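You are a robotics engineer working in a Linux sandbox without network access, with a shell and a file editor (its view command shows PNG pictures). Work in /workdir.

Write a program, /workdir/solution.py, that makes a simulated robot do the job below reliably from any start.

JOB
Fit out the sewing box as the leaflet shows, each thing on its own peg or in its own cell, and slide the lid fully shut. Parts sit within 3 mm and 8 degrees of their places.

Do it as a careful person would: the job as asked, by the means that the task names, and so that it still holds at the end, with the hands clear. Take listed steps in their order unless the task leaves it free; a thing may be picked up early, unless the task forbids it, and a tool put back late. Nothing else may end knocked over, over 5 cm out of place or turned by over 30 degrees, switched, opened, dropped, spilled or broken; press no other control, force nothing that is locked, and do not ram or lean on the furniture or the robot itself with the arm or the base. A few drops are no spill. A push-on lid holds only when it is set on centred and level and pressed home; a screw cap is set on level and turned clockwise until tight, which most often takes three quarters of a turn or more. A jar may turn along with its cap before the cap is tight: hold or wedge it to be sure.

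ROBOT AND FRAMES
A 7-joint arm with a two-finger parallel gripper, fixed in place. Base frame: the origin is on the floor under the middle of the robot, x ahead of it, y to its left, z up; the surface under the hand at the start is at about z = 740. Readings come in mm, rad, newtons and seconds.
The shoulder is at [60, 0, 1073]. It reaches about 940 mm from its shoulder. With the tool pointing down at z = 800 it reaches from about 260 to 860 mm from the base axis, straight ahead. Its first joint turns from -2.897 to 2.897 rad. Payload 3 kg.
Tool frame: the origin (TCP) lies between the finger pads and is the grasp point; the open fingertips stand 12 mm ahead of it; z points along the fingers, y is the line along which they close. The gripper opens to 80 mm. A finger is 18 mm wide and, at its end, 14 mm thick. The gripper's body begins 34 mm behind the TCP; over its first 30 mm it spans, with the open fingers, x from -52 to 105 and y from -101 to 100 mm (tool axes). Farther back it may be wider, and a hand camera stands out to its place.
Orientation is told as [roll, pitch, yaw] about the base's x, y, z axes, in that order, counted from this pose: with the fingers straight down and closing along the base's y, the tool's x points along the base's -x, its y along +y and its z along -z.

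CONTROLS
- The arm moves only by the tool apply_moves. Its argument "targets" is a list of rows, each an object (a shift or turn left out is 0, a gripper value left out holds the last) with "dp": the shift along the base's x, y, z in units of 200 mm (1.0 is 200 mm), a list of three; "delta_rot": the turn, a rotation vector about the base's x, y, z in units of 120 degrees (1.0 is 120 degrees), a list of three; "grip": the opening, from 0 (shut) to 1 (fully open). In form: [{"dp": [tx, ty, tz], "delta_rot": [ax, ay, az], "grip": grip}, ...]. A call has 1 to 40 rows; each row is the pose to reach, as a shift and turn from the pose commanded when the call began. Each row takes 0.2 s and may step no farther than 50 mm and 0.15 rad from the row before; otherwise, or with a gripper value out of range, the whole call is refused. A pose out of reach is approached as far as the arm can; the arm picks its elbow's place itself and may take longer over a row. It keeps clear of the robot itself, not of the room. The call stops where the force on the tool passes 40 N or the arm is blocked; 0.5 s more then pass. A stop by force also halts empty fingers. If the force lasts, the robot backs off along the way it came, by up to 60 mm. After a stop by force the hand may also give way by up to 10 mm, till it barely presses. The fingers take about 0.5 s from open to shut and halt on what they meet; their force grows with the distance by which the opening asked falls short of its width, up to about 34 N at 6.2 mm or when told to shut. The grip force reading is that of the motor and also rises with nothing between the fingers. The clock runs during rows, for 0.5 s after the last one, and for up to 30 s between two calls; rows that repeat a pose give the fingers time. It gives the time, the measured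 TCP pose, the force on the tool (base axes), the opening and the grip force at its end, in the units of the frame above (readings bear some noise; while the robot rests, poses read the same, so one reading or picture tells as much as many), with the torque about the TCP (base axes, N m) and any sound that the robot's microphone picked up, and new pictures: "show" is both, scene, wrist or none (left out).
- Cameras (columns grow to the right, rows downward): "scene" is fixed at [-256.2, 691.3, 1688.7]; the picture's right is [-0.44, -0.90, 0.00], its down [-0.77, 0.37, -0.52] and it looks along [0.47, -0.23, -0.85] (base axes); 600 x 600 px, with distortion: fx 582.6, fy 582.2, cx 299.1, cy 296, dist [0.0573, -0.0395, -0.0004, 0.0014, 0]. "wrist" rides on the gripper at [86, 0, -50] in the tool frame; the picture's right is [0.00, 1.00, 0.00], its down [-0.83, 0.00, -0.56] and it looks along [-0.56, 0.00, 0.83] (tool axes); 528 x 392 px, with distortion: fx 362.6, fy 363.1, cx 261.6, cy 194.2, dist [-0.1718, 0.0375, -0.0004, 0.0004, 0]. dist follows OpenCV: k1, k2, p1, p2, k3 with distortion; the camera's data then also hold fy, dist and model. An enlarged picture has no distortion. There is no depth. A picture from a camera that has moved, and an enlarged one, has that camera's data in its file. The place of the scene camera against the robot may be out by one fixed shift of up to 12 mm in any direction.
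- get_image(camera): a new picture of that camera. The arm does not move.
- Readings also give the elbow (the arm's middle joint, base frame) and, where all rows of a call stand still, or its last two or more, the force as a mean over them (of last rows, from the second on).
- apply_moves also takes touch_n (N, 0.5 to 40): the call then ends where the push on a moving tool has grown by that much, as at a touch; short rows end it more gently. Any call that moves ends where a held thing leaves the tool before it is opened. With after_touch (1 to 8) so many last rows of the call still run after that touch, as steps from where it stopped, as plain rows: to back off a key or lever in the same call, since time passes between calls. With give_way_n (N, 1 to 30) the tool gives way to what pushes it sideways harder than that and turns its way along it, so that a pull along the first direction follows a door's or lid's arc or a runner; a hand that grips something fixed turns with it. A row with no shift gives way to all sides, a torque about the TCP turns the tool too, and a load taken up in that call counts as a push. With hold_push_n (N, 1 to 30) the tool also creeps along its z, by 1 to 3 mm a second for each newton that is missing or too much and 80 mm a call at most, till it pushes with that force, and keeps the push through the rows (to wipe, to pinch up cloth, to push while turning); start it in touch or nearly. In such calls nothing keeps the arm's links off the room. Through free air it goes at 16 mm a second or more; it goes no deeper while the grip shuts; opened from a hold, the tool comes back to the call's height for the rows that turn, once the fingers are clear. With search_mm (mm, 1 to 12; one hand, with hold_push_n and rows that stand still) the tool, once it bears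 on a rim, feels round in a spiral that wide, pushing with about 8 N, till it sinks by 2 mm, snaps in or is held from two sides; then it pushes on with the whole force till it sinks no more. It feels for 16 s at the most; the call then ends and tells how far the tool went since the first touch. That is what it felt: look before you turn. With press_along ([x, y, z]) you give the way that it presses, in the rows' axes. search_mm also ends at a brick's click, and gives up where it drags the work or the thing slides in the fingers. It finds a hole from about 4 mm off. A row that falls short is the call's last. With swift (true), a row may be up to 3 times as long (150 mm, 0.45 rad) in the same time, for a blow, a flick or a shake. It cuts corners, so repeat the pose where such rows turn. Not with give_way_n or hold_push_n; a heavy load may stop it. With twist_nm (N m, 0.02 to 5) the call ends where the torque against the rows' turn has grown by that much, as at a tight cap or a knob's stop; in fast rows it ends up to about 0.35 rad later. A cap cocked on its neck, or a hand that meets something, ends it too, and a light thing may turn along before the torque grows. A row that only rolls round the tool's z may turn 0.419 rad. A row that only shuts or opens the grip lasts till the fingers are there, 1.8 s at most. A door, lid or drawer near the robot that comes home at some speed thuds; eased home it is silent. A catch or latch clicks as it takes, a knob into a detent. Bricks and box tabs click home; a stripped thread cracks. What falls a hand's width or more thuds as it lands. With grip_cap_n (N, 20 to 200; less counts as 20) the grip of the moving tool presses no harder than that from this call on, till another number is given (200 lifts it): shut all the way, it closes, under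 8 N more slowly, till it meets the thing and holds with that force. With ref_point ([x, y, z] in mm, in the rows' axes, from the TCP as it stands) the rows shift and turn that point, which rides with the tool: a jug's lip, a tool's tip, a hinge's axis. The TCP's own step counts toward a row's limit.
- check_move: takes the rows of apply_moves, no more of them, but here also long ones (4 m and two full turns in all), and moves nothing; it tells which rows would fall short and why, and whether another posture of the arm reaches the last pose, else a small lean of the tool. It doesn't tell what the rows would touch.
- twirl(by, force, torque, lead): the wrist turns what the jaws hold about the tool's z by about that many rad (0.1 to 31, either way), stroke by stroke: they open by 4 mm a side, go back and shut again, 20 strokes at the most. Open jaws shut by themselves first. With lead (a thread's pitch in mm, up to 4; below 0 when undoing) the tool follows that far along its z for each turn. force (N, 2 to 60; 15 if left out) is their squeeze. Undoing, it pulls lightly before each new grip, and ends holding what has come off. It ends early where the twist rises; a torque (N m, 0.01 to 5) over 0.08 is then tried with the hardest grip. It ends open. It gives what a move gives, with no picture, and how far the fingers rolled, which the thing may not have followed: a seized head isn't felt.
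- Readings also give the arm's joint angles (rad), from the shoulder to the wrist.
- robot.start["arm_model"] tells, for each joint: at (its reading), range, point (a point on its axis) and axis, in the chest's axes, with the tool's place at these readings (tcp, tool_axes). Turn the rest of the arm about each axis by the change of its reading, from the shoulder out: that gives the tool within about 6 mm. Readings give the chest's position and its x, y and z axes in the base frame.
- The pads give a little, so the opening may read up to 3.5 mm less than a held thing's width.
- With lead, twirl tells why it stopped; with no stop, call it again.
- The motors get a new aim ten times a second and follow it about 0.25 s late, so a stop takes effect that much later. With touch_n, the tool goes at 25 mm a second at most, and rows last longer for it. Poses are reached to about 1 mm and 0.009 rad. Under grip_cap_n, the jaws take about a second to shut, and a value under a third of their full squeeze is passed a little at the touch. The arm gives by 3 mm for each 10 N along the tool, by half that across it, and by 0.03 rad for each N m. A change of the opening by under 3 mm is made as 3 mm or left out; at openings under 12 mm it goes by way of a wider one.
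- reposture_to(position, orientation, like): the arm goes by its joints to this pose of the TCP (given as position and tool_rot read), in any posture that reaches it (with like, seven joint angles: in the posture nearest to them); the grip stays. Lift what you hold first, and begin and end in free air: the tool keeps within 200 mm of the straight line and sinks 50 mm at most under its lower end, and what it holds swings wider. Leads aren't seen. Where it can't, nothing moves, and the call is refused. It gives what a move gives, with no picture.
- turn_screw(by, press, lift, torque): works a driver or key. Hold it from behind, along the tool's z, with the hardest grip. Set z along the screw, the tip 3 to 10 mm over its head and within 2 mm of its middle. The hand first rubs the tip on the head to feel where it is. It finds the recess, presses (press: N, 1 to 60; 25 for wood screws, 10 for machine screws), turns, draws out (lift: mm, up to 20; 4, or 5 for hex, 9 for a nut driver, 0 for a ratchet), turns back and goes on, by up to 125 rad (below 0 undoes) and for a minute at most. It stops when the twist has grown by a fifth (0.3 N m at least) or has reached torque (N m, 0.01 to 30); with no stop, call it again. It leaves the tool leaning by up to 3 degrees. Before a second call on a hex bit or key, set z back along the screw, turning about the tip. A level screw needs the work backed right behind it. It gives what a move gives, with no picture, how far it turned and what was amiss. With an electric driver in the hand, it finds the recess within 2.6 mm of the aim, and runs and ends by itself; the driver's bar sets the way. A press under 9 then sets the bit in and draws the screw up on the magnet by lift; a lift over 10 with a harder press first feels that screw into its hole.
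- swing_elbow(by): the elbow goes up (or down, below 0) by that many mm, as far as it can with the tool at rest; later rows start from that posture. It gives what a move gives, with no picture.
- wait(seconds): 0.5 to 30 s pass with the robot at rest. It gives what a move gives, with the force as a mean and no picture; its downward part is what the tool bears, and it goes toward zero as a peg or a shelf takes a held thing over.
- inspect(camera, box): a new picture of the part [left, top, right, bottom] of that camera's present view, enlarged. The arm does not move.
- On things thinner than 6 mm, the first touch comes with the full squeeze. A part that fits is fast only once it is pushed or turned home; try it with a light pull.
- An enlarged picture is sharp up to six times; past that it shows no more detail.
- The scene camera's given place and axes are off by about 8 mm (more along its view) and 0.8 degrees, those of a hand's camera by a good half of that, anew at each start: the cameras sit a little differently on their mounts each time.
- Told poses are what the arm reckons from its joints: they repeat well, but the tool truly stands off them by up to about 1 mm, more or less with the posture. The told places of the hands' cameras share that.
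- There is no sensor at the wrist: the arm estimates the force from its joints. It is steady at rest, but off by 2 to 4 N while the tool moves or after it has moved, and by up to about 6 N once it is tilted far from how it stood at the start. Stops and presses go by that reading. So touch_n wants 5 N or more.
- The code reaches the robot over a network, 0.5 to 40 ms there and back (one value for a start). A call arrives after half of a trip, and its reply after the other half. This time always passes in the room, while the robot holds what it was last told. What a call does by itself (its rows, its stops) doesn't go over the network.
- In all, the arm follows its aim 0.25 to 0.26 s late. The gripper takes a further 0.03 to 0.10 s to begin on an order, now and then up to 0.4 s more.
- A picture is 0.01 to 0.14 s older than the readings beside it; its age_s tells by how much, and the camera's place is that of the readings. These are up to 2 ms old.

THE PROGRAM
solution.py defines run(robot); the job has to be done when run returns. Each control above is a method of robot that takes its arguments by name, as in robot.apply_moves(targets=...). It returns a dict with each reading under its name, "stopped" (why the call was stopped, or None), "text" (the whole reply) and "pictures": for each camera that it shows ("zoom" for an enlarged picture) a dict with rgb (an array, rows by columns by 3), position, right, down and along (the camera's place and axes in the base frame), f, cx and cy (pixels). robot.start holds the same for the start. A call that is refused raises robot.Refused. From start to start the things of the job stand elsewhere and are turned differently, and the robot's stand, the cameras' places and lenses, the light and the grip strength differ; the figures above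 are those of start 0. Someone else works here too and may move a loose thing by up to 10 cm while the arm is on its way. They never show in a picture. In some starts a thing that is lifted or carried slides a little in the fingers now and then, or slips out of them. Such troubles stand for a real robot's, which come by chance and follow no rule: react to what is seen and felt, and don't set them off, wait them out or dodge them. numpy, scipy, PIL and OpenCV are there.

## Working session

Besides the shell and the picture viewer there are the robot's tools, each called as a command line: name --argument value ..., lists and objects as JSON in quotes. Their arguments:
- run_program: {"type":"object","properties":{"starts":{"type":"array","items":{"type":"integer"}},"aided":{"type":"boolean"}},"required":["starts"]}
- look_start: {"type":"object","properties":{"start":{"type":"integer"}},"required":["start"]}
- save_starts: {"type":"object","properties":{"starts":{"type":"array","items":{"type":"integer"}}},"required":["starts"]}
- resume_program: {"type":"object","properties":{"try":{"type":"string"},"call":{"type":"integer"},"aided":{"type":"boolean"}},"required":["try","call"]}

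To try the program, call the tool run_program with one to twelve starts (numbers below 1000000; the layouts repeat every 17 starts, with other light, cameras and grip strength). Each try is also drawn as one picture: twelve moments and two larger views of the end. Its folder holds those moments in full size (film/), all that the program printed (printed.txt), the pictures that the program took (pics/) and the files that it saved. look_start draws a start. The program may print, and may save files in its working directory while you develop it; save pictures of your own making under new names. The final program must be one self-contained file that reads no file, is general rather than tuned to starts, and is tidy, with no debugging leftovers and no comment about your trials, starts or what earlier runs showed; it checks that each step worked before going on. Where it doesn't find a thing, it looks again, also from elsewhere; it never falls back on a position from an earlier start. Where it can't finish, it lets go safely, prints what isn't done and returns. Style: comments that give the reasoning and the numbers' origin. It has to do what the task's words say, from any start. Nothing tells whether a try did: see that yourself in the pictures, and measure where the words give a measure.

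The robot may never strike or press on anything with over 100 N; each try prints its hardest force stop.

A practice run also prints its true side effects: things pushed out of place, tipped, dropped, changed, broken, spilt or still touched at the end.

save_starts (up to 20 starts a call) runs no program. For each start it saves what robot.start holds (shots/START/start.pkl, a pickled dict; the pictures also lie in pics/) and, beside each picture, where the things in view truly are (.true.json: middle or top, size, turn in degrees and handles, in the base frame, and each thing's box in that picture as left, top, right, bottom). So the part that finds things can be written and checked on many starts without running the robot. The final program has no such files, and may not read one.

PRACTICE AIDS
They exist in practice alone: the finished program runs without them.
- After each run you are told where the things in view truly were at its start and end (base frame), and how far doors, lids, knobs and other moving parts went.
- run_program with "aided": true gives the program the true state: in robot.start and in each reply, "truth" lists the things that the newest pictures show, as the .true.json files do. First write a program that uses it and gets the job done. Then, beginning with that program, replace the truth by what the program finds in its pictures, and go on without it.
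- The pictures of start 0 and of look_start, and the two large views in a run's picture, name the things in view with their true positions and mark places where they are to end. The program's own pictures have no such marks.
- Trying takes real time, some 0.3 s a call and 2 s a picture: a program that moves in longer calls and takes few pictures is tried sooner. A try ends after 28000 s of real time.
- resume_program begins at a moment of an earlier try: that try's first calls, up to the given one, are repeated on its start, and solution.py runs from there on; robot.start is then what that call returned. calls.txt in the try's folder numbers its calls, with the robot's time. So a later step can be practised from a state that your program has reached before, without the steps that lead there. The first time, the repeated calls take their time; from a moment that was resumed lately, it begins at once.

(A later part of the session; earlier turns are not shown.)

View /workdir/v/a.png

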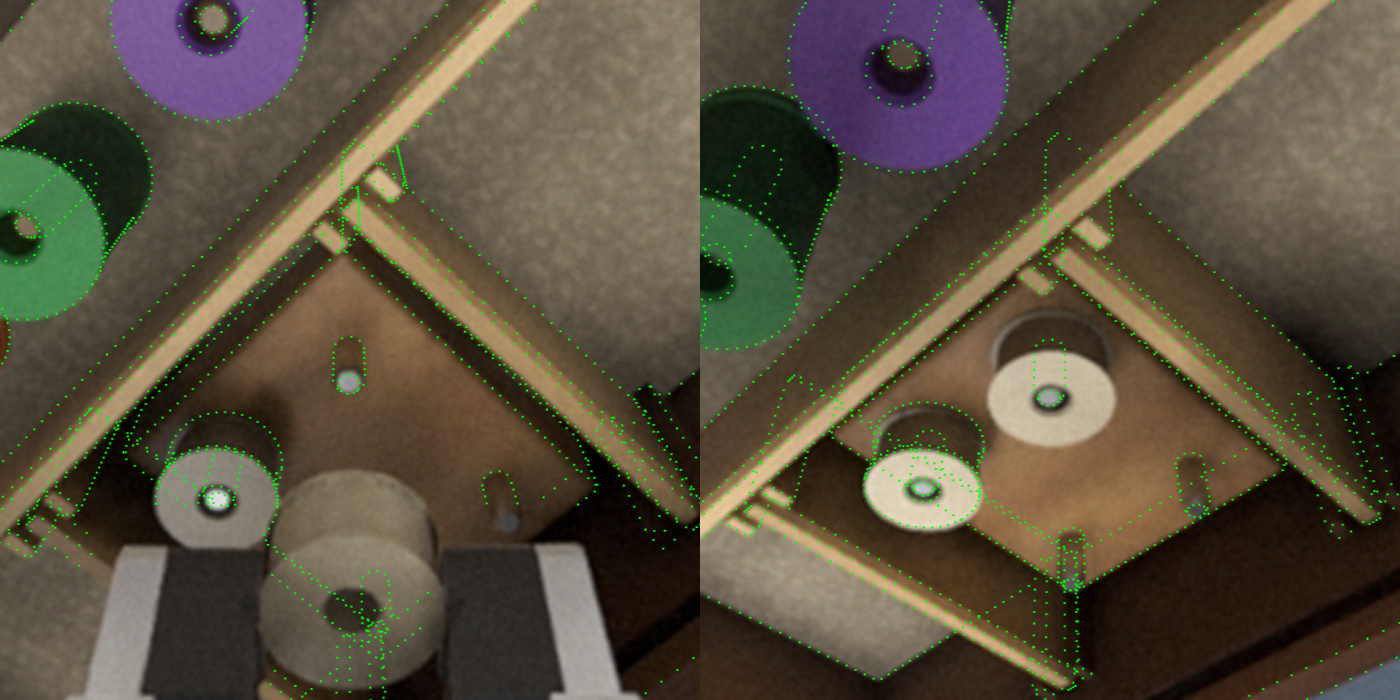

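```bash
cd /workdir && ls && wc -l src/*.py && cat src/a_head.py src/b_shapes.py
```

```text
build.py
dev
exp
meas
mont.py
pics
runs
shots
solution.py
src
src_016
src_017
start0
trace.txt
v
    88 src/a_head.py
   283 src/b_shapes.py
   327 src/c_vision.py
   388 src/d_things.py
   252 src/e_arm.py
   361 src/f_bench.py
   586 src/g_job.py
  2285 total
"""Fit out the sewing box as its leaflet shows and slide the lid shut.

Every thing is known by its shape.  The wrist camera is first calibrated on
the box; then each part is found by colour and outline, taken, measured again
in the fingers, and set in.  A part that lies on its side or too far out is
first stood up on a free spot of the board.  After each step a new picture has
to show the part in its place, or the step is done again.

Lengths are in mm and poses are 4 x 4 matrices.  Sizes are those of the kit's
parts, measured in enlarged pictures.
"""
import contextlib
import itertools
from functools import cached_property, lru_cache

import cv2
import numpy as np
from numpy.linalg import inv, norm
from scipy.spatial.transform import Rotation

X, Y, Z = np.eye(3)
DOWN = np.diag([-1.0, 1, -1, 1])        # the tool's axes when its orientation reads zero
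TIP = 12.0                              # the fingertips stand so far ahead of the TCP
RANDOM = np.random.default_rng(0)


# ---------------------------------------------------------------- geometry

def shift(x=0.0, y=0.0, z=0.0):
    pose = np.eye(4)
    pose[:3, 3] = x, y, z
    return pose


def turn(axis, degrees):
    pose = np.eye(4)
    pose[:3, :3] = Rotation.from_rotvec(np.radians(degrees) * axis).as_matrix()
    return pose


def frame(x_axis, y_axis, z_axis, origin):
    """A pose from its axes, which are squared up as they may be rounded."""
    pose = shift(*origin)
    pose[:3, :3] = Rotation.from_matrix(np.c_[x_axis, y_axis, z_axis]).as_matrix()
    return pose


def carry(pose, points):
    return np.asarray(points, float) @ pose[:3, :3].T + pose[:3, 3]


def nudge(pose, step, about):
    """The pose shifted by step[:3] and turned by step[3:] (rad) about a point."""
    move = np.eye(4)
    move[:3, :3] = Rotation.from_rotvec(step[3:]).as_matrix()
    move[:3, 3] = about + step[:3] - move[:3, :3] @ about
    return move @ pose


def unit(v):
    v = np.asarray(v, float)
    return v / (norm(v, axis=-1, keepdims=True) + 1e-12)


def rotvec(start, end):
    return Rotation.from_matrix(end[:3, :3] @ start[:3, :3].T).as_rotvec()


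def angle(a, b):
    return np.degrees(np.arccos(np.clip(unit(a) @ unit(b), -1, 1)))


def heading(v):
    return np.degrees(np.arctan2(v[1], v[0]))


def wrap(degrees):
    return (degrees + 180) % 360 - 180


def ramp(values, zero, one):
    return np.clip((values - zero) / (one - zero), 0, 1)


def grid(*axes):
    return np.stack(np.meshgrid(*axes, indexing="ij"), -1).reshape(-1, len(axes))


# ------------------------------------------------------------------ shapes

class Shape:
    """A thing as bricks and turned bodies, with z = 0 at its foot and z up.

    Edges are kept as samples: point, direction, the normals of the two faces
    that meet there, and whether the edge shows when both faces do.
    """

    def __init__(self, step):
        self.step = step
        self.edges = np.zeros((0, 13))
        self.flanks = np.zeros((0, 5))      # x, y, radius, z, slope on turned bodies
        self.solids = np.zeros((0, 7))      # low corner, high corner, 1 if round

    def line(self, a, b, face, other, sharp=True):
        a, b = np.array(a, float), np.array(b, float)
        count = max(1, round(norm(b - a) / self.step))
        points = a + np.outer((np.arange(count) + 0.5) / count, b - a)
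        rest = np.tile(np.r_[unit(b - a), face, other, sharp], (count, 1))
        self.edges = np.vstack([self.edges, np.c_[points, rest]])
        return self

    def ring(self, radius, z, at=(0, 0), face=(0, 1), other=(0, 1), sharp=True):
        """A circle; its faces' normals are given as (outward, upward)."""
        count = max(10, round(2 * np.pi * radius / self.step))
        t = np.arange(count) * 2 * np.pi / count
        out = np.c_[np.cos(t), np.sin(t), 0 * t]
        samples = np.c_[radius * out + [*at, z], np.cross(Z, out), face[0] * out + face[1] * Z,
                        other[0] * out + other[1] * Z, np.full(count, sharp)]
        self.edges = np.vstack([self.edges, samples])
        return self

    def solid(self, xs, ys, zs, is_round=False):
        spans = np.sort([xs, ys, zs])
        self.solids = np.vstack([self.solids, np.r_[spans[:, 0], spans[:, 1], is_round]])
        return self

    def brick(self, xs, ys, zs):
        spans, axes = np.sort([xs, ys, zs]).astype(float), np.eye(3)
        for i, p, q in itertools.product(range(3), (0, 1), (0, 1)):
            j, k = (i + 1) % 3, (i + 2) % 3
            base = spans[j, p] * axes[j] + spans[k, q] * axes[k]
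            self.line(base + spans[i, 0] * axes[i], base + spans[i, 1] * axes[i],
                      (2 * p - 1) * axes[j], (2 * q - 1) * axes[k])
        return self.solid(xs, ys, zs)

    def rib(self, place, foot, top):
        """One side of a groove for a divider; place(across, out, z) tells where it stands."""
        origin = np.array(place(0, 0, 0))
        across, out = place(1, 0, 0) - origin, place(0, 1, 0) - origin
        section = [(2.85, foot), (6.75, foot), (6.75, top), (4.3, top), (2.85, top - 4)]
        faces = [-Z, across, Z, unit(1.45 * Z - 4 * across), -across]
        for i, (a, z) in enumerate(section):
            b, next_z = section[(i + 1) % 5]
            self.line(place(a, 5, z), place(b, 5, next_z), out, faces[i])
            self.line(place(a, 0, z), place(a, 5, z), faces[i - 1], faces[i], i < 4)
        for a, z in ((2.85, top - 4), (4.3, top)):
            self.solid(*np.c_[place(a, 0, foot), place(6.75, 5, z)])
        return self

    def lathe(self, profile, at=(0, 0), smooth=()):
        """A turned body from (radius, z) points, foot first; smooth ones are no creases."""
        faces = [(0, -1)]
        for (r0, z0), (r1, z1) in itertools.pairwise(profile):
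            faces.append(unit([z1 - z0, r0 - r1]))
            if z1 > z0:
                count = max(1, round((z1 - z0) / self.step))
                self.flanks = np.vstack([self.flanks] + [
                    [*at, r0 + t * (r1 - r0), z0 + t * (z1 - z0), (r1 - r0) / (z1 - z0)]
                    for t in (np.arange(count) + 0.5) / count])
                r = min(r0, r1)
                self.solid((at[0] - r, at[0] + r), (at[1] - r, at[1] + r), (z0, z1), True)
        faces.append((0, 1))
        for i, (radius, z) in enumerate(profile):
            self.ring(radius, z, at, faces[i], faces[i + 1], i not in smooth)
        return self

    @cached_property
    def middle(self):
        return (self.solids[:, :3].min(0) + self.solids[:, 3:6].max(0)) / 2

    @cached_property
    def radius(self):
        return norm(self.solids[:, 3:6].max(0) - self.middle)

    @cached_property
    def core(self):
        """Points well inside, which show the thing's colour from every side."""
        sizes = self.solids[:, 3:6] - self.solids[:, :3]
        picks = RANDOM.choice(len(sizes), 400, p=sizes.prod(1) / sizes.prod(1).sum())
        room = np.maximum(sizes[picks] / 2 - 1.5, 0)
        room[:, :2] *= np.where(self.solids[picks, 6:] > 0, 0.7, 1)
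        return self.solids[picks, :3] + sizes[picks] / 2 + room * RANDOM.uniform(-1, 1, (400, 3))

    @cached_property
    def skin(self):
        """About 60 points spread over its surface, for testing the room round it."""
        bricks = [grid(*np.linspace(s[:3], s[3:6], 3).T) for s in self.solids if not s[6]]
        points = np.vstack([self.edges[:, :3], *bricks])
        picks = [points[0]]
        while len(picks) < 60:
            picks.append(points[norm(points[:, None] - picks, axis=2).min(1).argmax()])
        return np.array(picks)

    def distance(self, points, most):
        """How far each point is from the shape (below 0 inside it), up to most."""
        gaps = np.full(len(points), float(most))
        low, high = self.solids[:, :3] - most, self.solids[:, 3:6] + most
        near = np.nonzero(((points > low.min(0)) & (points < high.max(0))).all(1))[0]
        if not len(near):
            return gaps
        x, y, z = points[near].T
        close = ((low < points[near].max(0)) & (high > points[near].min(0))).all(1)
        for x0, y0, z0, x1, y1, z1, is_round in self.solids[close]:
            a, b, c = np.maximum(x0 - x, x - x1), np.maximum(y0 - y, y - y1), np.maximum(z0 - z, z - z1)
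            if is_round:
                a, b = np.hypot(x - (x0 + x1) / 2, y - (y0 + y1) / 2) - (x1 - x0) / 2, -np.inf
            outside = np.sqrt(sum(np.maximum(d, 0) ** 2 for d in (a, b, c)))
            gaps[near] = np.minimum(gaps[near], outside + np.minimum(np.maximum(np.maximum(a, b), c), 0))
        return gaps

    @lru_cache(maxsize=3000)
    def sketch(self, direction):
        """A few samples of the outline from a rounded direction, for a quick search."""
        points, ways, _ = self.outline(self.middle + 300 * unit(direction))
        few = RANDOM.permutation(len(points))[:int(60 + self.radius)]
        return np.array([points[few], points[few] + 0.1 * ways[few]])

    def spans(self, points, ways, skin):
        """Where each line enters and leaves each solid, shrunk by skin."""
        low, high = self.solids[:, :3] + skin, self.solids[:, 3:6] - skin
        ways = np.where(abs(ways) < 1e-6, 1e-6, ways)
        enter, leave = -np.inf, np.inf
        for i in range(3):
            a = (low[:, i] - points[:, i, None]) / ways[:, i, None]
            b = (high[:, i] - points[:, i, None]) / ways[:, i, None]
            enter, leave = np.maximum(enter, np.minimum(a, b)), np.minimum(leave, np.maximum(a, b))
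        turned = self.solids[:, 6] > 0
        if turned.any():
            off = points[:, None, :2] - (low + high)[turned, :2] / 2
            a = (ways[:, :2] ** 2).sum(1)[:, None]
            b = (off * ways[:, None, :2]).sum(2)
            c = (off ** 2).sum(2) - ((high - low)[turned, 0] / 2) ** 2
            root = np.sqrt(np.maximum(b * b - a * c, 0))
            enter[:, turned] = np.maximum(enter[:, turned], (-b - root) / a)
            leave[:, turned] = np.minimum(leave[:, turned], (-b + root) / a)
        return enter, leave

    def hides(self, points, eye, skin=0.15):
        enter, leave = self.spans(points, unit(eye - points), skin)
        reach = norm(eye - points, axis=1)[:, None]
        return ((leave > enter + 1e-6) & (leave > 0.6) & (enter < reach)).any(1)

    def outline(self, eye):
        """The edges seen from eye: points, directions, and outward normals,
        which are zero except on the outer contour."""
        e = self.edges
        sight = eye - e[:, :3]
        front, other = (e[:, 6:9] * sight).sum(1) > 0, (e[:, 9:12] * sight).sum(1) > 0
        rows = np.c_[e[:, :6], (e[:, 6:9] + e[:, 9:12]) * (front != other)[:, None]]
        rows = [rows[(front != other) | (front & (e[:, 12] > 0))]]
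        # A turned body's contour runs where its surface is edge-on to the eye.
        x, y, r, z, slope = self.flanks.T
        cosine = (r + slope * (eye[2] - z)) / (np.hypot(eye[0] - x, eye[1] - y) + 1e-9)
        for side in (-1, 1):
            t = np.arctan2(eye[1] - y, eye[0] - x) + side * np.arccos(np.clip(cosine, -1, 1))
            c, s = np.cos(t), np.sin(t)
            along = unit(np.c_[slope * c, slope * s, np.ones_like(t)])
            rows.append(np.c_[x + r * c, y + r * s, z, along, c, s, -slope][abs(cosine) < 1])
        rows = np.vstack(rows)
        enter, leave = self.spans(rows[:, :3], unit(eye - rows[:, :3]), 0.15)
        crossed = leave > enter + 1e-6
        rows[crossed.any(1), 6:] = 0
        rows = rows[~(crossed & (leave > 0.6)).any(1)]
        return rows[:, :3], rows[:, 3:6], rows[:, 6:]


# The box's own frame: x toward the open end, y toward the pegs at the back.
FLOOR, SILL, RIM = 6.0, 49.5, 59.0
PEG_XS, PEG_Y, POST_X, POST_SEAT, PEG_TOP = (-84, -42, 0, 42), 43.0, 84.0, 22.0, 33.7
LONG_Y, SHORT_X, CELL_X, CELL_Y, DIVIDER_HEIGHT = 15.0, 37.0, 74.75, -27.5, 34.0
PINS, BLOCK_TOP, PIN_TOP = [(x, y) for y in (19, -19) for x in (-15.5, 15.5)], 17.0, 29.0
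KNOB_X, LID_HALF, MOUTH_X, GROOVE_LENGTH = 48.0, 115.5, 118.0, 232.0
TABLE, BOARD_HALF, BOARD_HEIGHT = 740.0, (360.0, 185.0), 9.0
SLOT_XS, SLOT_FLOOR, SHORT_HALF = (-50, 0, 50), 6.0, 39.5


def box_shape():
    box = Shape(3.0)
    for s in (-1, 1):
        box.line((-118, s * 75.5, RIM), (118, s * 75.5, RIM), Z, s * Y)
        box.line((-110, s * 67.5, RIM), (118, s * 67.5, RIM), Z, -s * Y)
        box.line((-110, s * 67.5, FLOOR), (110, s * 67.5, FLOOR), Z, -s * Y)
        box.line((s * 110, -67.5, FLOOR), (s * 110, 67.5, FLOOR), Z, -s * X)
        box.line((-118, s * 75.5, 0), (118, s * 75.5, 0), -Z, s * Y)
        box.line((s * 118, -75.5, 0), (s * 118, 75.5, 0), -Z, s * X)
        box.line((118, s * 67.5, RIM), (118, s * 75.5, RIM), Z, X)
        box.line((-114 + s * 4, -67.5, RIM), (-114 + s * 4, 67.5, RIM), Z, s * X)
        box.line((114 + s * 4, -67.5, SILL), (114 + s * 4, 67.5, SILL), Z, s * X)
        box.solid((-118, 118), (s * 67.5, s * 75.5), (0, RIM))
        box.solid((s * 110, s * 118), (-75.5, 75.5), (0, SILL if s > 0 else RIM))
        for t in (-1, 1):
            box.line((t * 118, s * 75.5, 0), (t * 118, s * 75.5, SILL), t * X, s * Y, False)
            box.rib(lambda across, out, z, s=s, t=t: (s * (110 - out), LONG_Y + t * across, z), FLOOR, 39.5)
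            box.rib(lambda across, out, z, s=s, t=t: (s * SHORT_X + t * across, out - 67.5, z), FLOOR, 39.5)
    for x in PEG_XS:
        box.lathe([(3, FLOOR), (3, PEG_TOP - 3), (1.8, PEG_TOP)], (x, PEG_Y), smooth=(1,))
    box.lathe([(11, FLOOR), (11, POST_SEAT), (5.5, POST_SEAT), (5.5, 32), (3.5, 36)],
              (POST_X, PEG_Y), smooth=(3,))
    return box.solid((-118, 118), (-75.5, 75.5), (0, FLOOR))


def spool_shape(flange, thread, height, lip, bore):
    spool = Shape(1.5).lathe([(flange, 0), (flange, lip), (thread, lip), (thread, height - lip),
                              (flange, height - lip), (flange, height)], smooth=(1, 2, 3, 4))
    return spool.ring(bore, height).ring(bore, 0, face=(0, -1), other=(0, -1))


def divider_shape(half, ribs):
    """A 5 mm plate bevelled all round; rib pairs on its -y face open in a funnel at the top."""
    divider, top = Shape(2.5), DIVIDER_HEIGHT
    for s, t in itertools.product((-1, 1), repeat=2):
        z, bevel, corner = top / 2 * (1 + t), unit([0, s * 2.3, t * 0.9]), unit([t, s, 0])
        divider.line((-half, s * 1.6, z), (half, s * 1.6, z), t * Z, bevel)
        divider.line((-half, s * 2.5, z - t * 2.3), (half, s * 2.5, z - t * 2.3), bevel, s * Y)
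        divider.line((t * half, s * 1.6, 1), (t * half, s * 1.6, top - 1), t * X, corner, False)
        divider.line((t * (half - 0.9), s * 2.5, 1), (t * (half - 0.9), s * 2.5, top - 1), corner, s * Y, False)
    divider.solid((0.9 - half, half - 0.9), (-2.5, 2.5), (2.3, top - 2.3))
    divider.solid((-half, half), (-1.6, 1.6), (0, top))
    # Seen edge-on, only the four corners tell where it is: they get close samples.
    divider.step = 0.7
    for s, t in itertools.product((-1, 1), repeat=2):
        divider.line((s * half, -1.4, top / 2 * (1 + t)), (s * half, 1.4, top / 2 * (1 + t)), t * Z, s * X)
    divider.step = 1.5
    for x, side in itertools.product(ribs, (-1, 1)):
        divider.rib(lambda across, out, z, x=x, side=side: (x + side * across, -2.5 - out, z), 0, top - 0.5)
    return divider


def block_shape():
    block = Shape(2.0).brick((-28, 28), (-33, 33), (0, BLOCK_TOP))
    for pin in PINS:
        block.lathe([(2.6, BLOCK_TOP), (2.6, PIN_TOP - 2), (1.7, PIN_TOP)], pin, smooth=(1,))
    return block


def rack_shape():
    rack = Shape(3.0)
    ends = [-70] + [x + side * 3.4 for x in SLOT_XS for side in (-1, 1)] + [70]
    for xs in zip(ends[::2], ends[1::2]):
        rack.brick(xs, (-22, 22), (0, 18.3))
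    return rack.solid((-70, 70), (-22, 22), (0, SLOT_FLOOR))


def lid_shape():
    """The clear plate hardly shows: strip and knob tell its pose."""
    lid = Shape(2.0).brick((107.7, LID_HALF), (-66.3, 66.3), (3, 10))
    lid.solid((-LID_HALF, LID_HALF), (-70.7, 70.7), (0, 3))
    return lid.lathe([(8.7, 3), (8.7, 11.4), (11.9, 11.4), (11.9, 22.1), (11, 23.4)],
                     (KNOB_X, 0), smooth=(1, 4))


def board_shape():
    x, y = BOARD_HALF
    return Shape(1).solid((-x, x), (-y, y), (0, BOARD_HEIGHT))


def thimble_shape():
    thimble = Shape(1.2).lathe([(8.85, 0), (8.85, 3.2), (8.35, 3.2), (7.6, 16), (7, 19), (5, 20.8)],
                               smooth=(1, 2, 3, 4))
    return thimble.ring(7.3, 0, face=(0, -1), other=(0, -1))


def tape_shape():
    return Shape(2.0).lathe([(22, 0), (25, 3), (25, 15), (22, 18)]).ring(7, 18)


def cushion_shape():
    return Shape(2.0).lathe([(24.8, 0), (24.8, 13.7), (22, 13.7), (24.6, 19), (24.2, 24), (22, 29),
                             (16.5, 33), (8, 35.7)], smooth=(2, 3, 4, 5, 6, 7))
```

```bash
cd /workdir && sed -n 1,430p src/g_job.py
```

```text
# --------------------------------------------------------------------- job

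class Place:
    """A seat on the last of some bases: the box, the block in the box, or the holder.

    Where the fingers don't fit beside a part, it is let go up to drop mm above
    its seat; guided tells that a peg or groove then leads it down.
    """

    def __init__(self, bases, seat, drop=0, guided=True):
        self.bases, self.seat, self.drop, self.guided = bases, seat, drop, guided

    @property
    def pose(self):
        return self.bases[-1].pose @ self.seat


class Fitting(Part):
    """A part that has a place of its own."""

    def __init__(self, kind, *place):
        super().__init__(kind)
        self.place = Place(*place)

    @property
    def home(self):
        return self.place.pose

    def errors(self):
        """How far it is from its place: mm and degrees, infinite if that isn't known."""
        if self.pose is None or self.place.bases[-1].pose is None:
            return np.inf, np.inf
        home, poses = self.home, [self.pose @ same for same in self.kind.alike]
        if self.kind.is_round:
            degrees = min(angle(pose[:3, 2], home[:3, 2]) for pose in poses)
        else:
            degrees = np.degrees(min(norm(rotvec(home, pose)) for pose in poses))
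        return norm(self.middle - carry(home, self.shape.middle)), degrees

    def is_home(self):
        """Within the task's 3 mm and 8 degrees, less a little for the measuring."""
        mm, degrees = self.errors()
        return mm < 2.5 and degrees < 7

    def settle(self):
        """Once home it rests level on its seat: keep only the measured shift and heading.
        Of the poses that look alike the nearest counts, so the block's pins keep their order."""
        home = self.home
        off = min((inv(home) @ self.pose @ same for same in self.kind.alike), key=lambda p: -np.trace(p))
        self.pose = home @ shift(*off[:2, 3]) @ turn(Z, heading(off[:3, 0]))


def leaflet_steps(box):
    """The parts in the leaflet's order, each with its place as the leaflet shows it.
    A divider's x points away from the tall wall at one of its ends."""
    block = Fitting(BLOCK, [box], shift(0, CELL_Y, FLOOR), 22, False)
    return [
        Fitting(LONG, [box], shift(0, LONG_Y, FLOOR)),
        *(Fitting(SHORT, [box], shift(x, CELL_Y, FLOOR) @ turn(Z, 90)) for x in (-SHORT_X, SHORT_X)),
        *(Fitting(reel, [box], shift(x, PEG_Y, FLOOR), 23.5) for reel, x in zip(REELS, PEG_XS)),
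        Fitting(THIMBLE, [box], shift(POST_X, PEG_Y, POST_SEAT), 10),
        block,
        *(Fitting(BOBBIN, [box, block], shift(*pin, BLOCK_TOP), 9.5) for pin in PINS),
        Fitting(TAPE, [box], shift(CELL_X, CELL_Y, FLOOR), 22, False),
        Fitting(CUSHION, [box], shift(-CELL_X, CELL_Y, FLOOR), 30, False),
    ]


class Job:
    def __init__(self, robot):
        self.box, self.lid, self.rack = Part(BOX), Part(LID), Part(RACK)
        self.steps = leaflet_steps(self.box)
        self.bench = Bench(robot, self.box, self.lid, [self.rack, *self.steps])
        self.arm = self.bench.arm
        self.width = 0.0            # of the held part between the pads
        self.bias = np.eye(4)       # by which the picture misplaces the held part
        self.failed = []            # tool poses that have failed for the present part
        self.parked = set()         # the parts that have been set on a free spot
        # Heights of the lid's nose over the sill, try by try: the grooves' mouth is 6 mm high, the lid 3.
        self.lid_lifts = itertools.cycle((1.7, 0.8, 2.6))

    # ---- planning

    def takes(self, part):
        """The options for taking the part from where it is; the pads need 3 mm of play each."""
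        pose, kind = part.pose, part.kind
        if len(kind.alike) >= len(SPINS) and abs(pose[2, 2]) < 0.998:
            # Spin a leaning round thing in thought so that one of the grips closes level.
            pose = pose @ turn(Z, heading(pose[2, :2]))
        # The pads need not stand square to a small lying thing: closing, they swing it round.
        swings = np.array([0, -15, 15] if part.can_roll and part.shape.radius < 20 else [0])
        poses = [nudge(pose, np.r_[0, 0, 0, 0, 0, np.radians(swing)], part.middle) @ same
                 for swing in swings for same in kind.alike]
        costs, rolls = np.repeat(abs(swings) / 3, len(kind.alike)), (0,) if kind is LID else (0, -8, 8, -16, 16)
        return Options(kind.grips, poses, costs, self.bench.obstacles(part), 6, self.failed, rolls)

    def gives(self, part, place, grips, count):
        """The options for letting the part go at count heights over a seat; the pads open by 2 mm each."""
        drops = np.r_[np.linspace(0, place.drop, count if place.drop else 1), place.drop + np.r_[0.7, 1.5, 3]]
        poses = [shift(z=drop + 0.3) @ place.pose @ same for drop in drops for same in part.kind.alike]
        costs = drops * (0.15 if place.guided else 0.5) + 6 * np.maximum(drops - place.drop, 0)
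        return Options(grips, poses, np.repeat(costs, len(part.kind.alike)), self.bench.obstacles(part), 4)

    def parks(self, part, grips, tilt):
        """The options for setting the part down on a free spot of the board, upright (tilt 0)
        or lying (90).  The camera leaves the hand no quarter turn close to the board, so a round
        part may be let go leaning, by up to half the angle at which it would topple."""
        bench, shape = self.bench, part.shape
        spots = carry(bench.board, grid(np.arange(-330, 331, 15), np.arange(-150, 151, 15), [BOARD_HEIGHT]))
        awkward = abs(span(spots) - 540) / 12
        rests = [(turn(X, -tilt), 0)] + [(turn(X, tilt), 6)] * bool(tilt)
        if part.kind.is_round:
            leans = np.arange(0, heading([shape.middle[2], shape.solids[:, 3].max()]) / 2 + 1, 15)
            rests = [(turn(Y, side * (tilt + lean)), lean / 10) for lean in leans for side in (-1, 1)]
        poses, costs = [], []
        for (rest, cost), spun in itertools.product(rests, SPINS):
            rest = part.kind.grounded(rest)
            rest = spun @ shift(*-carry(rest, shape.middle)[:2]) @ rest
            if not poses or not part.kind.is_round:
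                points = spots[:, None] + carry(rest, shape.skin[:14])
                room = distance(bench.things(part), points, 70).min(1)
                inward = (BOARD_HALF - abs(carry(inv(bench.board), points)[..., :2])).min((1, 2))
                scores = np.where((room > 6) & (inward > 5), room + np.minimum(inward, 50) - awkward, -np.inf)
            poses.append(shift(*spots[scores.argmax()] + 0.3 * Z) @ rest)
            costs.append(cost if np.isfinite(scores.max()) else np.inf)
        return Options(grips, poses, costs, bench.obstacles(part), 8, self.failed)

    def slots(self, part):
        """The places in which a divider may stand on end in the holder's free slots."""
        on_end = shift(z=SLOT_FLOOR + part.shape.solids[:, 3].max()) @ turn(Z, 90) @ turn(Y, 90)
        others = self.bench.known(part, self.rack)
        return [Place([self.rack], shift(x) @ on_end @ shift(z=-DIVIDER_HEIGHT / 2) @ twin)
                for x in SLOT_XS for twin in (np.eye(4), *part.kind.twins)
                if self.rack.pose is not None and distance(others, carry(self.rack.pose, [(x, 0, 20)]), 8) == 8]

    def plan_aside(self, part, takes):
        """A plan to stand the part on a free spot, and the place if it needs one for that.
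        Upside down, or lying in a tight spot, it may have to be laid down first.  A flat divider
        offers only its long edges, and held so it can only be stood on end, in the holder."""
        grips = part.kind.grips
        upright, lying = (Plan(takes, self.parks(part, grips, tilt)) for tilt in (0, 90))
        choices = [(upright.cost, upright, None), (lying.cost + (100 if part in self.parked else 12), lying, None)]
        if np.isinf(upright.cost) and part.kind in (LONG, SHORT):
            for slot in self.slots(part):
                plan = Plan(takes, self.gives(part, slot, grips, 1))
                choices.append((plan.cost, plan, slot))
        return min(choices, key=lambda choice: choice[0])[1:]

    def choose(self, part):
        """A plan for the part's next move, and the place where that ends (None for a free spot)."""
        takes, gives = self.takes(part), self.gives(part, part.place, part.kind.grips, 9)
        direct, ideal = Plan(takes, gives), Plan(gives)
        # Setting it down on the way is a second move, worth it only for a much better plan.
        if direct.cost > ideal.cost + 9:
            aside, place = self.plan_aside(part, takes)
            if aside.cost + ideal.cost < direct.cost:
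                return aside, place
        return direct, part.place

    # ---- handling

    def grasp(self, part, plan, views):
        """Grip the part; False if it has moved since the views or isn't held as planned."""
        arm, bench, width = self.arm, self.bench, plan.grip.width
        relative = inv(part.pose) @ plan.tools[0]
        opening = width + 6 + 2 * np.clip(plan.rooms[0] - 3, 0, 4)
        if bench.travel(shift(z=50) @ plan.tools[0], opening):
            view, cover = bench.snap(), bench.cover(part)
            pose = refine(part.shape, part.pose, [view] + views, spread_of(0.5, 15 / part.shape.radius), cover)
            in_sight = view.sees(carry(pose, part.kind.core), cover).mean() > 0.5
            if in_sight and likeness(part.kind, pose, [view], cover) < 0.2:
                return False
            tool = pose @ relative
            arm.go(shift(z=45) @ tool)
            if arm.feel(tool) or norm(arm.pose[:3, 3] - tool[:3, 3]) < 1.5:
                arm.grip(0)
                # The pads give, so the opening reads up to 3.5 mm under the width.
                if max(1, width - 4.5) < arm.opening < width + 2:
                    planned = inv(plan.grip.pose)
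                    bench.held, bench.hold = part, inv(arm.pose) @ tool @ planned
                    bench.hold[1, 3] = planned[1, 3]        # the pads have centred it
                    self.width, self.bias, arm.load = width, np.eye(4), arm.opening
                    return True
                arm.grip(opening)
            arm.rise(50)
        self.failed.append(plan.tools[0])
        return False

    def let_go(self, opening):
        bench = self.bench
        bench.held.pose, bench.held = self.arm.pose @ bench.hold, None
        self.arm.grip(opening)
        self.arm.rise(50)

    @contextlib.contextmanager
    def carrying(self):
        """A part that slips out on the way is looked for under where the hand then was."""
        try:
            yield
        except Dropped:
            self.let_go(0)

    def transfer(self, part, views, plan, place):
        if self.grasp(part, plan, views):
            with self.carrying():
                self.arm.rise(45)
                if place:
                    self.set_in(part, place, plan.tools[-1])
                else:
                    self.set_down(part, plan)

    def measure_hold(self, view):
        """See how the part sits in the fingers.  One view tells distance poorly, so the part is taken
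        to slide only as gravity pulls it, to pivot between the pads, or to rock on a narrow flange.
        The greater changes are tried while there is doubt, and have to fit clearly better."""
        bench, fits = self.bench, []
        part, axes, pads = bench.held, view.tool[:3, :3], carry(view.tool, (0, 0, TIP - 5))
        along = np.c_[np.cross(axes[:, 1], Z), axes[:, 1], Z]
        changes = [(0.6, 0, 0, 1), (4, 0, 0, 0.8)] + [(2, 0, pivot, 0.7) for pivot in (-8, 8, -16, 16, -24, 24)]
        changes += [(2, rock, 0, 0.7) for rock in (-6, 6, -12, 12) if part.kind.is_round]
        for mm, rock, pivot, handicap in changes:
            if (rock or pivot) and best_of(fits)[0] > SURE:
                break
            start = nudge(part.pose @ self.bias, np.r_[0, 0, 0, axes @ np.radians([rock, pivot, 0])], pads)
            # The lid's knob sits square between the pads, more exactly than the picture could tell.
            askew = 0.02 if part is self.lid else 2.5 if rock else 0.5
            degrees = askew, mm * min(1.7, 120 / part.shape.radius), askew
            spread = spread_of((0.3, 0.3, mm), degrees, along, axes, part.middle - pads)
            pose = refine(part.shape, start, [view], spread)
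            fits.append((handicap * likeness(part.kind, pose, [view]), pose @ inv(self.bias)))
        score, pose = best_of(fits)
        if score > 0.15:
            part.pose = pose
            if part.kind is TAPE:       # closing, the pads may have rolled it
                align_tab(part, [view])
            bench.hold = inv(view.tool) @ part.pose
        return score

    def carry_to(self, tool):
        """Take the held part there and measure it in the fingers; gives the view."""
        self.bench.travel(tool)
        view = self.bench.snap()
        self.measure_hold(view)
        return view

    def aim_at(self, part, place, tool):
        """Hold the part over its place until one picture from there has measured both.
        Gives the plan for letting it go, or None."""
        bench, doubtful = self.bench, list(place.bases)
        for _ in range(4):
            foot = carry(tool @ bench.hold, part.shape.skin)[:, 2].min()
            view = self.carry_to(shift(z=self.box.pose[2, 3] + RIM + 13 - foot) @ tool)
            lost = [base for base in place.bases if not bench.track(base, [view]) and base in doubtful]
            for base in lost:
                doubtful.remove(base)
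                bench.relocate(base)
            gives = self.gives(part, place, [Grip(inv(bench.hold), self.width)], 30)
            gives.prefer(tool)
            plan = Plan(gives)
            if np.isinf(plan.cost):
                break
            tool = plan.tools[0]
            if not lost and norm((tool - view.tool)[:2, 3]) < 10 and norm(rotvec(view.tool, tool)) < 0.3:
                return plan
        return None

    def lower_divider(self, part, goal):
        """A divider has 0.5 mm of play at each end.  So it is dipped in at the tall wall
        first, laid against that wall, and only then levelled and led down into its ribs."""
        arm, home = self.arm, part.home
        end, dip = part.shape.solids[:, 0].min(), 2 * (part.kind is LONG)
        way = []
        for x, z, degrees in ((2, 60, dip), (2, 40, dip), (-1, 40, dip), (-1, 37, dip / 3), (-0.5, 30, 0)):
            change = shift(end + x, 0, z) @ turn(Y, -degrees) @ shift(-end)
            way += route(way[-1] if way else arm.aim, home @ change @ inv(home) @ goal, 2.5 if z < 60 else 10)
        # The bevels need some push to guide it; it is down when it meets the floor.
        if arm.follow(way, touch_n=12):
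            arm.feel(shift(z=-2) @ goal, touch=12)
        return arm.pose[2, 3] < goal[2, 3] + 8

    def set_in(self, part, place, tool):
        """Aim the held part by a picture and lower it by feel.  If it strikes something twice,
        it is tried a little to each side; a divider has no room for that."""
        arm, in_grooves = self.arm, part.kind in (LONG, SHORT) and place is part.place
        for aside in [(0, 0)] * 2 + [(0, 1.2), (0, -1.2), (1.2, 0), (-1.2, 0)] * (not in_grooves):
            plan = self.aim_at(part, place, tool)
            if plan is None:
                break
            tool = plan.tools[0]
            goal = shift(*aside) @ tool
            arm.go(raised(goal, arm.aim[2, 3]))
            if (self.lower_divider(part, goal) if in_grooves
                    else arm.feel(goal, 25) or arm.pose[2, 3] < goal[2, 3] + 1.5):
                self.let_go(self.width + 4 + 2 * np.clip(plan.rooms[0] - 3, 0, 3))
                part.pose = place.pose
                return
        self.set_down(part)

    def set_down(self, part, plan=None):
        """Set the held part on a free spot, to be taken again from there."""
        arm, bench = self.arm, self.bench
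        for _ in range(3):
            for tilt in (0, 90):
                if plan is None or np.isinf(plan.cost):
                    plan = Plan(self.parks(part, [Grip(inv(bench.hold), self.width)], tilt))
            if np.isinf(plan.cost):
                break
            planned = plan.tools[-1]
            goal = planned @ inv(plan.grip.pose)
            self.carry_to(shift(z=25 + part.shape.radius / 3) @ planned)
            # Of the poses that look alike, take the one that turns the hand least.
            tool = min((goal @ same @ inv(bench.hold) for same in part.kind.alike),
                       key=lambda pose: norm(rotvec(planned, pose)))
            if not arm.stalled:
                arm.feel(raised(tool, arm.aim[2, 3]), 0)
                # 12 N level a divider that has pivoted between the pads.
                arm.feel(shift(z=-0.8) @ tool, touch=12)
            if not arm.stalled:
                self.let_go(self.width + 12)
                self.parked.add(part)
                return
            self.failed.append(planned)
            plan = None
        raise Stuck(f"there is no way to set the {part.kind.name} down")

    def drag(self, part, way):
        """Move a part along under the shut fingertips, which press 2.5 mm (about 8 N) onto its top.
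        A rolling part goes half as far as they do.  False if the hand has no room."""
        arm, bench = self.arm, self.bench
        top = np.r_[part.middle[:2], carry(part.pose, part.shape.edges[:, :3])[:, 2].max() - 2.5]
        shares, closings = ((-0.5, 1.5), (90, 270)) if part.can_roll else ((0, 1), range(0, 360, 15))
        tips = [pinch(top, heading(way) + closing, 0, 0, 0) for closing in closings]
        plan = Plan(*(Options(tips, [shift(*share * way)], 0, bench.obstacles(part), 0) for share in shares))
        if np.isinf(plan.cost):
            return False
        start, end = plan.tools
        if bench.travel(shift(z=35) @ start, 0) and arm.feel(shift(z=4) @ start):
            arm.follow(route(arm.aim, start, 1) + route(start, end, 2) + [end] * 2)
            part.pose = shift(*way) @ part.pose
        arm.rise(50)
        return True

    def roll_apart(self, part, wanted):
        """Roll a lying part a little if the wanted one can then be taken; tells whether it did."""
        bench, pose, middle = self.bench, part.pose, part.middle
        for way in np.outer((20, -20), unit(np.cross(pose[:3, 2], Z))):
            part.pose = shift(*way) @ pose
            # It has to stay clear of other things, and on the same side of the board's edge.
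            level = np.ptp(distance(bench.ground, np.array([middle + way / 2, middle + 1.5 * way]), 30)) < 1
            free = level and distance(bench.things(part), carry(part.pose, part.shape.skin), 3).min() > 2
            helps = free and np.isfinite(self.choose(wanted)[0].cost)
            part.pose = pose
            if helps and self.drag(part, way):
                return True
        return False

    def make_room(self, part):
        """Free a part that the hand can't get at, by moving it or a loose neighbour; False if none can be."""
        def gap(other):
            return distance([part], carry(other.pose, other.shape.skin), 100).min()

        bench = self.bench
        loose = [other for other in bench.known(part) if other in self.steps and not other.is_home()]
        if part.can_roll and self.roll_apart(part, part):
            return True
        for other in sorted(loose, key=gap):
            if gap(other) < 60 and (views := bench.locate(other)):
                plan, place = self.plan_aside(other, self.takes(other))
                if np.isfinite(plan.cost):
                    self.transfer(other, views, plan, place)
                elif not (other.can_roll and self.roll_apart(other, part)):
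                    continue
                bench.locate(other)
                return True
        return False

    def is_seated(self, part, views):
        """Whether the views show the part down on its seat; if so, its pose is measured.  It is half
        hidden there, so a fit that keeps it on the seat counts unless a free one is clearly better."""
        bench, cover, before = self.bench, self.bench.cover(part), part.pose
        mm, starts = (0.6, [(0, 0)]) if part.place.guided else (2.5, [(0, 0), (5, 0), (-5, 0), (0, 5), (0, -5)])
        spread = spread_of((mm, mm, 0.4), (0.3, 0.3, mm))
        poses = [refine(part.shape, part.home @ shift(*start), views, spread, cover) for start in starts]
        score, part.pose = best_of((likeness(part.kind, pose, views, cover), pose) for pose in poses)
        # An empty seat gives a likeness under 0.1.
        if score > 0.17:
            rivals = [bench.fit(part, views)] + (bench.find(part, views, part.middle, 25) if score < 0.6 else [])
            if score > 0.8 * best_of(rivals)[0]:
                return True
            part.pose = best_of(rivals)[1]
            if part.is_home():
                part.settle()
                return True
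        part.pose = before
        return False

    def install(self, part):
        """Move the part until a look shows it in its place; False if that doesn't come about."""
        bench, self.failed = self.bench, []
        self.arm.swing_elbow(300)       # left to itself, it drifts to one side
        for _ in range(12):
            if part.errors()[0] < 12:
                views = bench.look_at_part(part)
                bench.follow_bases(part.place.bases, views)
                if self.is_seated(part, views):
                    if part.is_home():
                        return True
                    # The block has its pins to be taken by again; the others are flat on top.
                    if part.kind in (TAPE, CUSHION) and self.drag(part, (part.home - part.pose)[:3, 3] * (1, 1, 0)):
                        continue
            views = bench.locate(part)
            if not views:
                return False
            if part.is_home():
                part.settle()
                return True
            # Where the tape's tab doesn't show, it will on a free spot.
            hidden = part.kind is TAPE and not bench.find_tab(part, views) and part not in self.parked
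            plan, place = self.plan_aside(part, self.takes(part)) if hidden else self.choose(part)
            if np.isfinite(plan.cost):
                self.transfer(part, views, plan, place)
            elif not self.make_room(part):
                return False
        return False

    def recheck(self):
        """Before the lid goes on: see that no part was put out of place by a later one."""
        bench = self.bench
        views = bench.look_at(carry(self.box.pose, [(0, 0, FLOOR)]), 220, bench.cover(), 3)
        bench.follow_bases([self.box], views)
```

```bash
cd /workdir && sed -n 430,600p src/g_job.py
```

```text
        bench.follow_bases([self.box], views)
        for part in self.steps:
            good = part.is_home() and self.is_seated(part, views) and part.is_home()
            if not good and part.place.bases[-1].pose is not None:
                self.install(part)

    # ---- the lid

    def lid_pose(self, depth, lift=0.5):
        """The lid with its nose so far into the grooves, and so high over the sill."""
        return self.box.pose @ shift(MOUTH_X + LID_HALF - depth, 0, SILL + lift)

    def lid_depth(self):
        """How far the lid is in its grooves; 0 if it is elsewhere."""
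        start = self.lid_pose(0)
        x, y, z = carry(inv(start) @ self.lid.pose, (KNOB_X, 0, 0))
        return KNOB_X - x if np.hypot(y, z) < 4 and norm(rotvec(start, self.lid.pose)) < 0.1 else 0

    def lid_at(self, depth):
        return Options(LID.grips, [self.lid_pose(depth)], 0, self.bench.obstacles(self.lid), 6)

    def tare_lid(self):
        """The lid's nose is out of the picture, 16 cm from the knob, where the fit's least
        bias would be millimetres.  So learn that bias while the held lid still lies flat."""
        bench, pose = self.bench, self.arm.pose @ self.bench.hold
        flat = shift(*pose[:2, 3], self.box.pose[2, 3]) @ turn(Z, heading(pose[:3, 0]))
        if abs(pose[2, 3] - flat[2, 3]) < 2.5 and norm(rotvec(pose, flat)) < 0.03:
            pose = flat
        view = bench.snap()
        self.measure_hold(view)
        self.bias = inv(pose) @ self.lid.pose
        bench.hold = inv(view.tool) @ pose

    def draw_lid_out(self):
        """If the held lid's nose is in the grooves, pull it out lengthwise: lifting would lift the box."""
        arm, pose = self.arm, self.arm.pose @ self.bench.hold
        x, y, z = carry(inv(self.lid_pose(0)) @ pose, (-LID_HALF, 0, 0))
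        if x < 8 - LID_HALF and abs(y) < 12 and -25 < z < 7 and angle(pose[:3, 0], self.box.pose[:3, 0]) < 25:
            arm.follow(route(arm.aim, shift(*(12 - LID_HALF - x) * pose[:3, 0]) @ arm.aim, 4), touch_n=20)

    def enter_lid(self, watch):
        """Lead the held lid half way into its grooves; False if it doesn't go in.  If its nose misses,
        the light box is shoved along without a force that could be felt, so the fixed camera watches."""
        arm, bench, lift = self.arm, self.bench, next(self.lid_lifts)
        self.carry_to(self.lid_pose(-20, 25) @ inv(bench.hold))
        earlier, watch = watch, bench.clear_watch()
        if arm.stalled or norm(bench.box_shift(earlier, watch)) > 3:
            return False
        tool = self.lid_pose(-10, lift) @ inv(bench.hold)
        arm.go(raised(tool, arm.aim[2, 3]))
        arm.feel(tool)
        # The hand's own small error of angle tells at the nose too: make up for it.
        nose = carry(bench.hold, (-LID_HALF, 0, 0))
        amends = shift(*carry(tool, nose) - carry(arm.pose, nose))
        # The mouth narrows from 6 mm to 4, so the nose is laid on the sill once it is in.
        for stage in ([(-8, lift), (4, lift), (8, lift - 1.8), (16, lift - 1.8)], [(40, lift - 1.5)]):
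            tools = [arm.aim] + [amends @ self.lid_pose(*step) @ inv(bench.hold) for step in stage]
            arm.follow([pose for a, b in itertools.pairwise(tools) for pose in route(a, b, 2)], touch_n=15)
            self.lid.pose = arm.pose @ bench.hold
            shove = bench.box_shift(watch, bench.watch_box())
            if self.lid_depth() - norm(shove) < min(stage[-1][0] - 5, 25):
                bench.move(self.box, shift(*shove) @ self.box.pose)
                return False
        arm.follow(route(arm.aim, self.lid_pose(130) @ inv(bench.hold), 5), touch_n=20)
        return True

    def push_lid(self):
        """Push the lid home with one finger behind the knob, so that only its own weight
        rubs in the grooves.  3 mm more than the way needs move the box, not the lid."""
        arm, play = self.arm, 4
        plan = Plan(self.takes(self.lid), self.lid_at(GROOVE_LENGTH + play + 3))
        if np.isinf(plan.cost):
            raise Stuck("the lid's knob is out of reach")
        start, end = plan.tools
        self.bench.travel(shift(z=25) @ start, plan.grip.width + 2 * play)
        if arm.feel(start):
            arm.feel(end, 20, 20)
            arm.go(shift(*play * self.box.pose[:3, 0]) @ arm.aim, 2)
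            self.lid.pose = self.lid_pose(GROOVE_LENGTH)
        arm.rise(50)

    def fetch_lid(self, views):
        """Bring the lid into its grooves.  If it leans on something, or doesn't go in, lay it flat for a new try."""
        bench, lid, watch = self.bench, self.lid, None
        if lid.middle[2] < self.box.pose[2, 3] + 18:
            bench.relocate(self.box)
            watch = bench.clear_watch()
        ends = self.takes(lid), self.lid_at(-20), self.lid_at(130)
        plan = Plan(*ends)
        if watch is None or np.isinf(plan.cost):
            parks, watch = self.parks(lid, LID.grips, 0), None
            plan = Plan(*ends, parks) if np.isfinite(plan.cost) else Plan(ends[0], parks)
        if np.isinf(plan.cost):
            raise Stuck("the lid can't be brought to its grooves")
        if self.grasp(lid, plan, views):
            with self.carrying():
                if watch:
                    self.tare_lid()
                    self.arm.rise(45)
                    if self.enter_lid(watch):
                        self.let_go(self.width + 12)
                        return
                self.draw_lid_out()
                self.arm.rise(45)
                self.set_down(lid, None if watch else plan)

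    def shut_lid(self):
        """Move the lid until a look shows it shut; False if that doesn't come about."""
        self.failed = []
        for _ in range(14):
            views = self.bench.locate(self.lid)
            if not views:
                return False
            depth = self.lid_depth()
            if depth > GROOVE_LENGTH - 1.2:
                return True
            if depth > 0:
                self.push_lid()
            else:
                self.fetch_lid(views)
        return False

    # ---- the whole

    def work(self):
        """Do all steps; tells whether the lid is shut.  It stays off while a part is seen to be astray."""
        self.bench.take_stock()
        for part in self.steps:
            if all(base is self.box or base.is_home() for base in part.place.bases):
                self.install(part)
        self.recheck()
        return not any(6 < part.errors()[0] < np.inf for part in self.steps) and self.shut_lid()

    def retire(self):
        """Put down what is still held, and take the hand clear."""
        arm, bench = self.arm, self.bench
        with self.carrying():
            if bench.held:
                with contextlib.suppress(Stuck):
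                    self.set_down(bench.held)
            if bench.held:
                arm.feel(shift(z=TABLE - arm.aim[2, 3]) @ arm.aim)
                self.let_go(OPEN)
        arm.go(raised(arm.aim, TABLE + 220))


def run(robot):
    job, shut = Job(robot), False
    try:
        shut = job.work()
    except (Stuck, robot.Refused) as trouble:
        print("Stopped:", trouble)
    with contextlib.suppress(robot.Refused):
        job.retire()
    undone = [f"the {part.kind.name} is not seen in its place" for part in job.steps if not part.is_home()]
    undone += ["the lid is not shut"] * (not shut)
    print("Not done: " + "; ".join(undone) if undone else "Done: all parts are in place and the lid is shut.")
```

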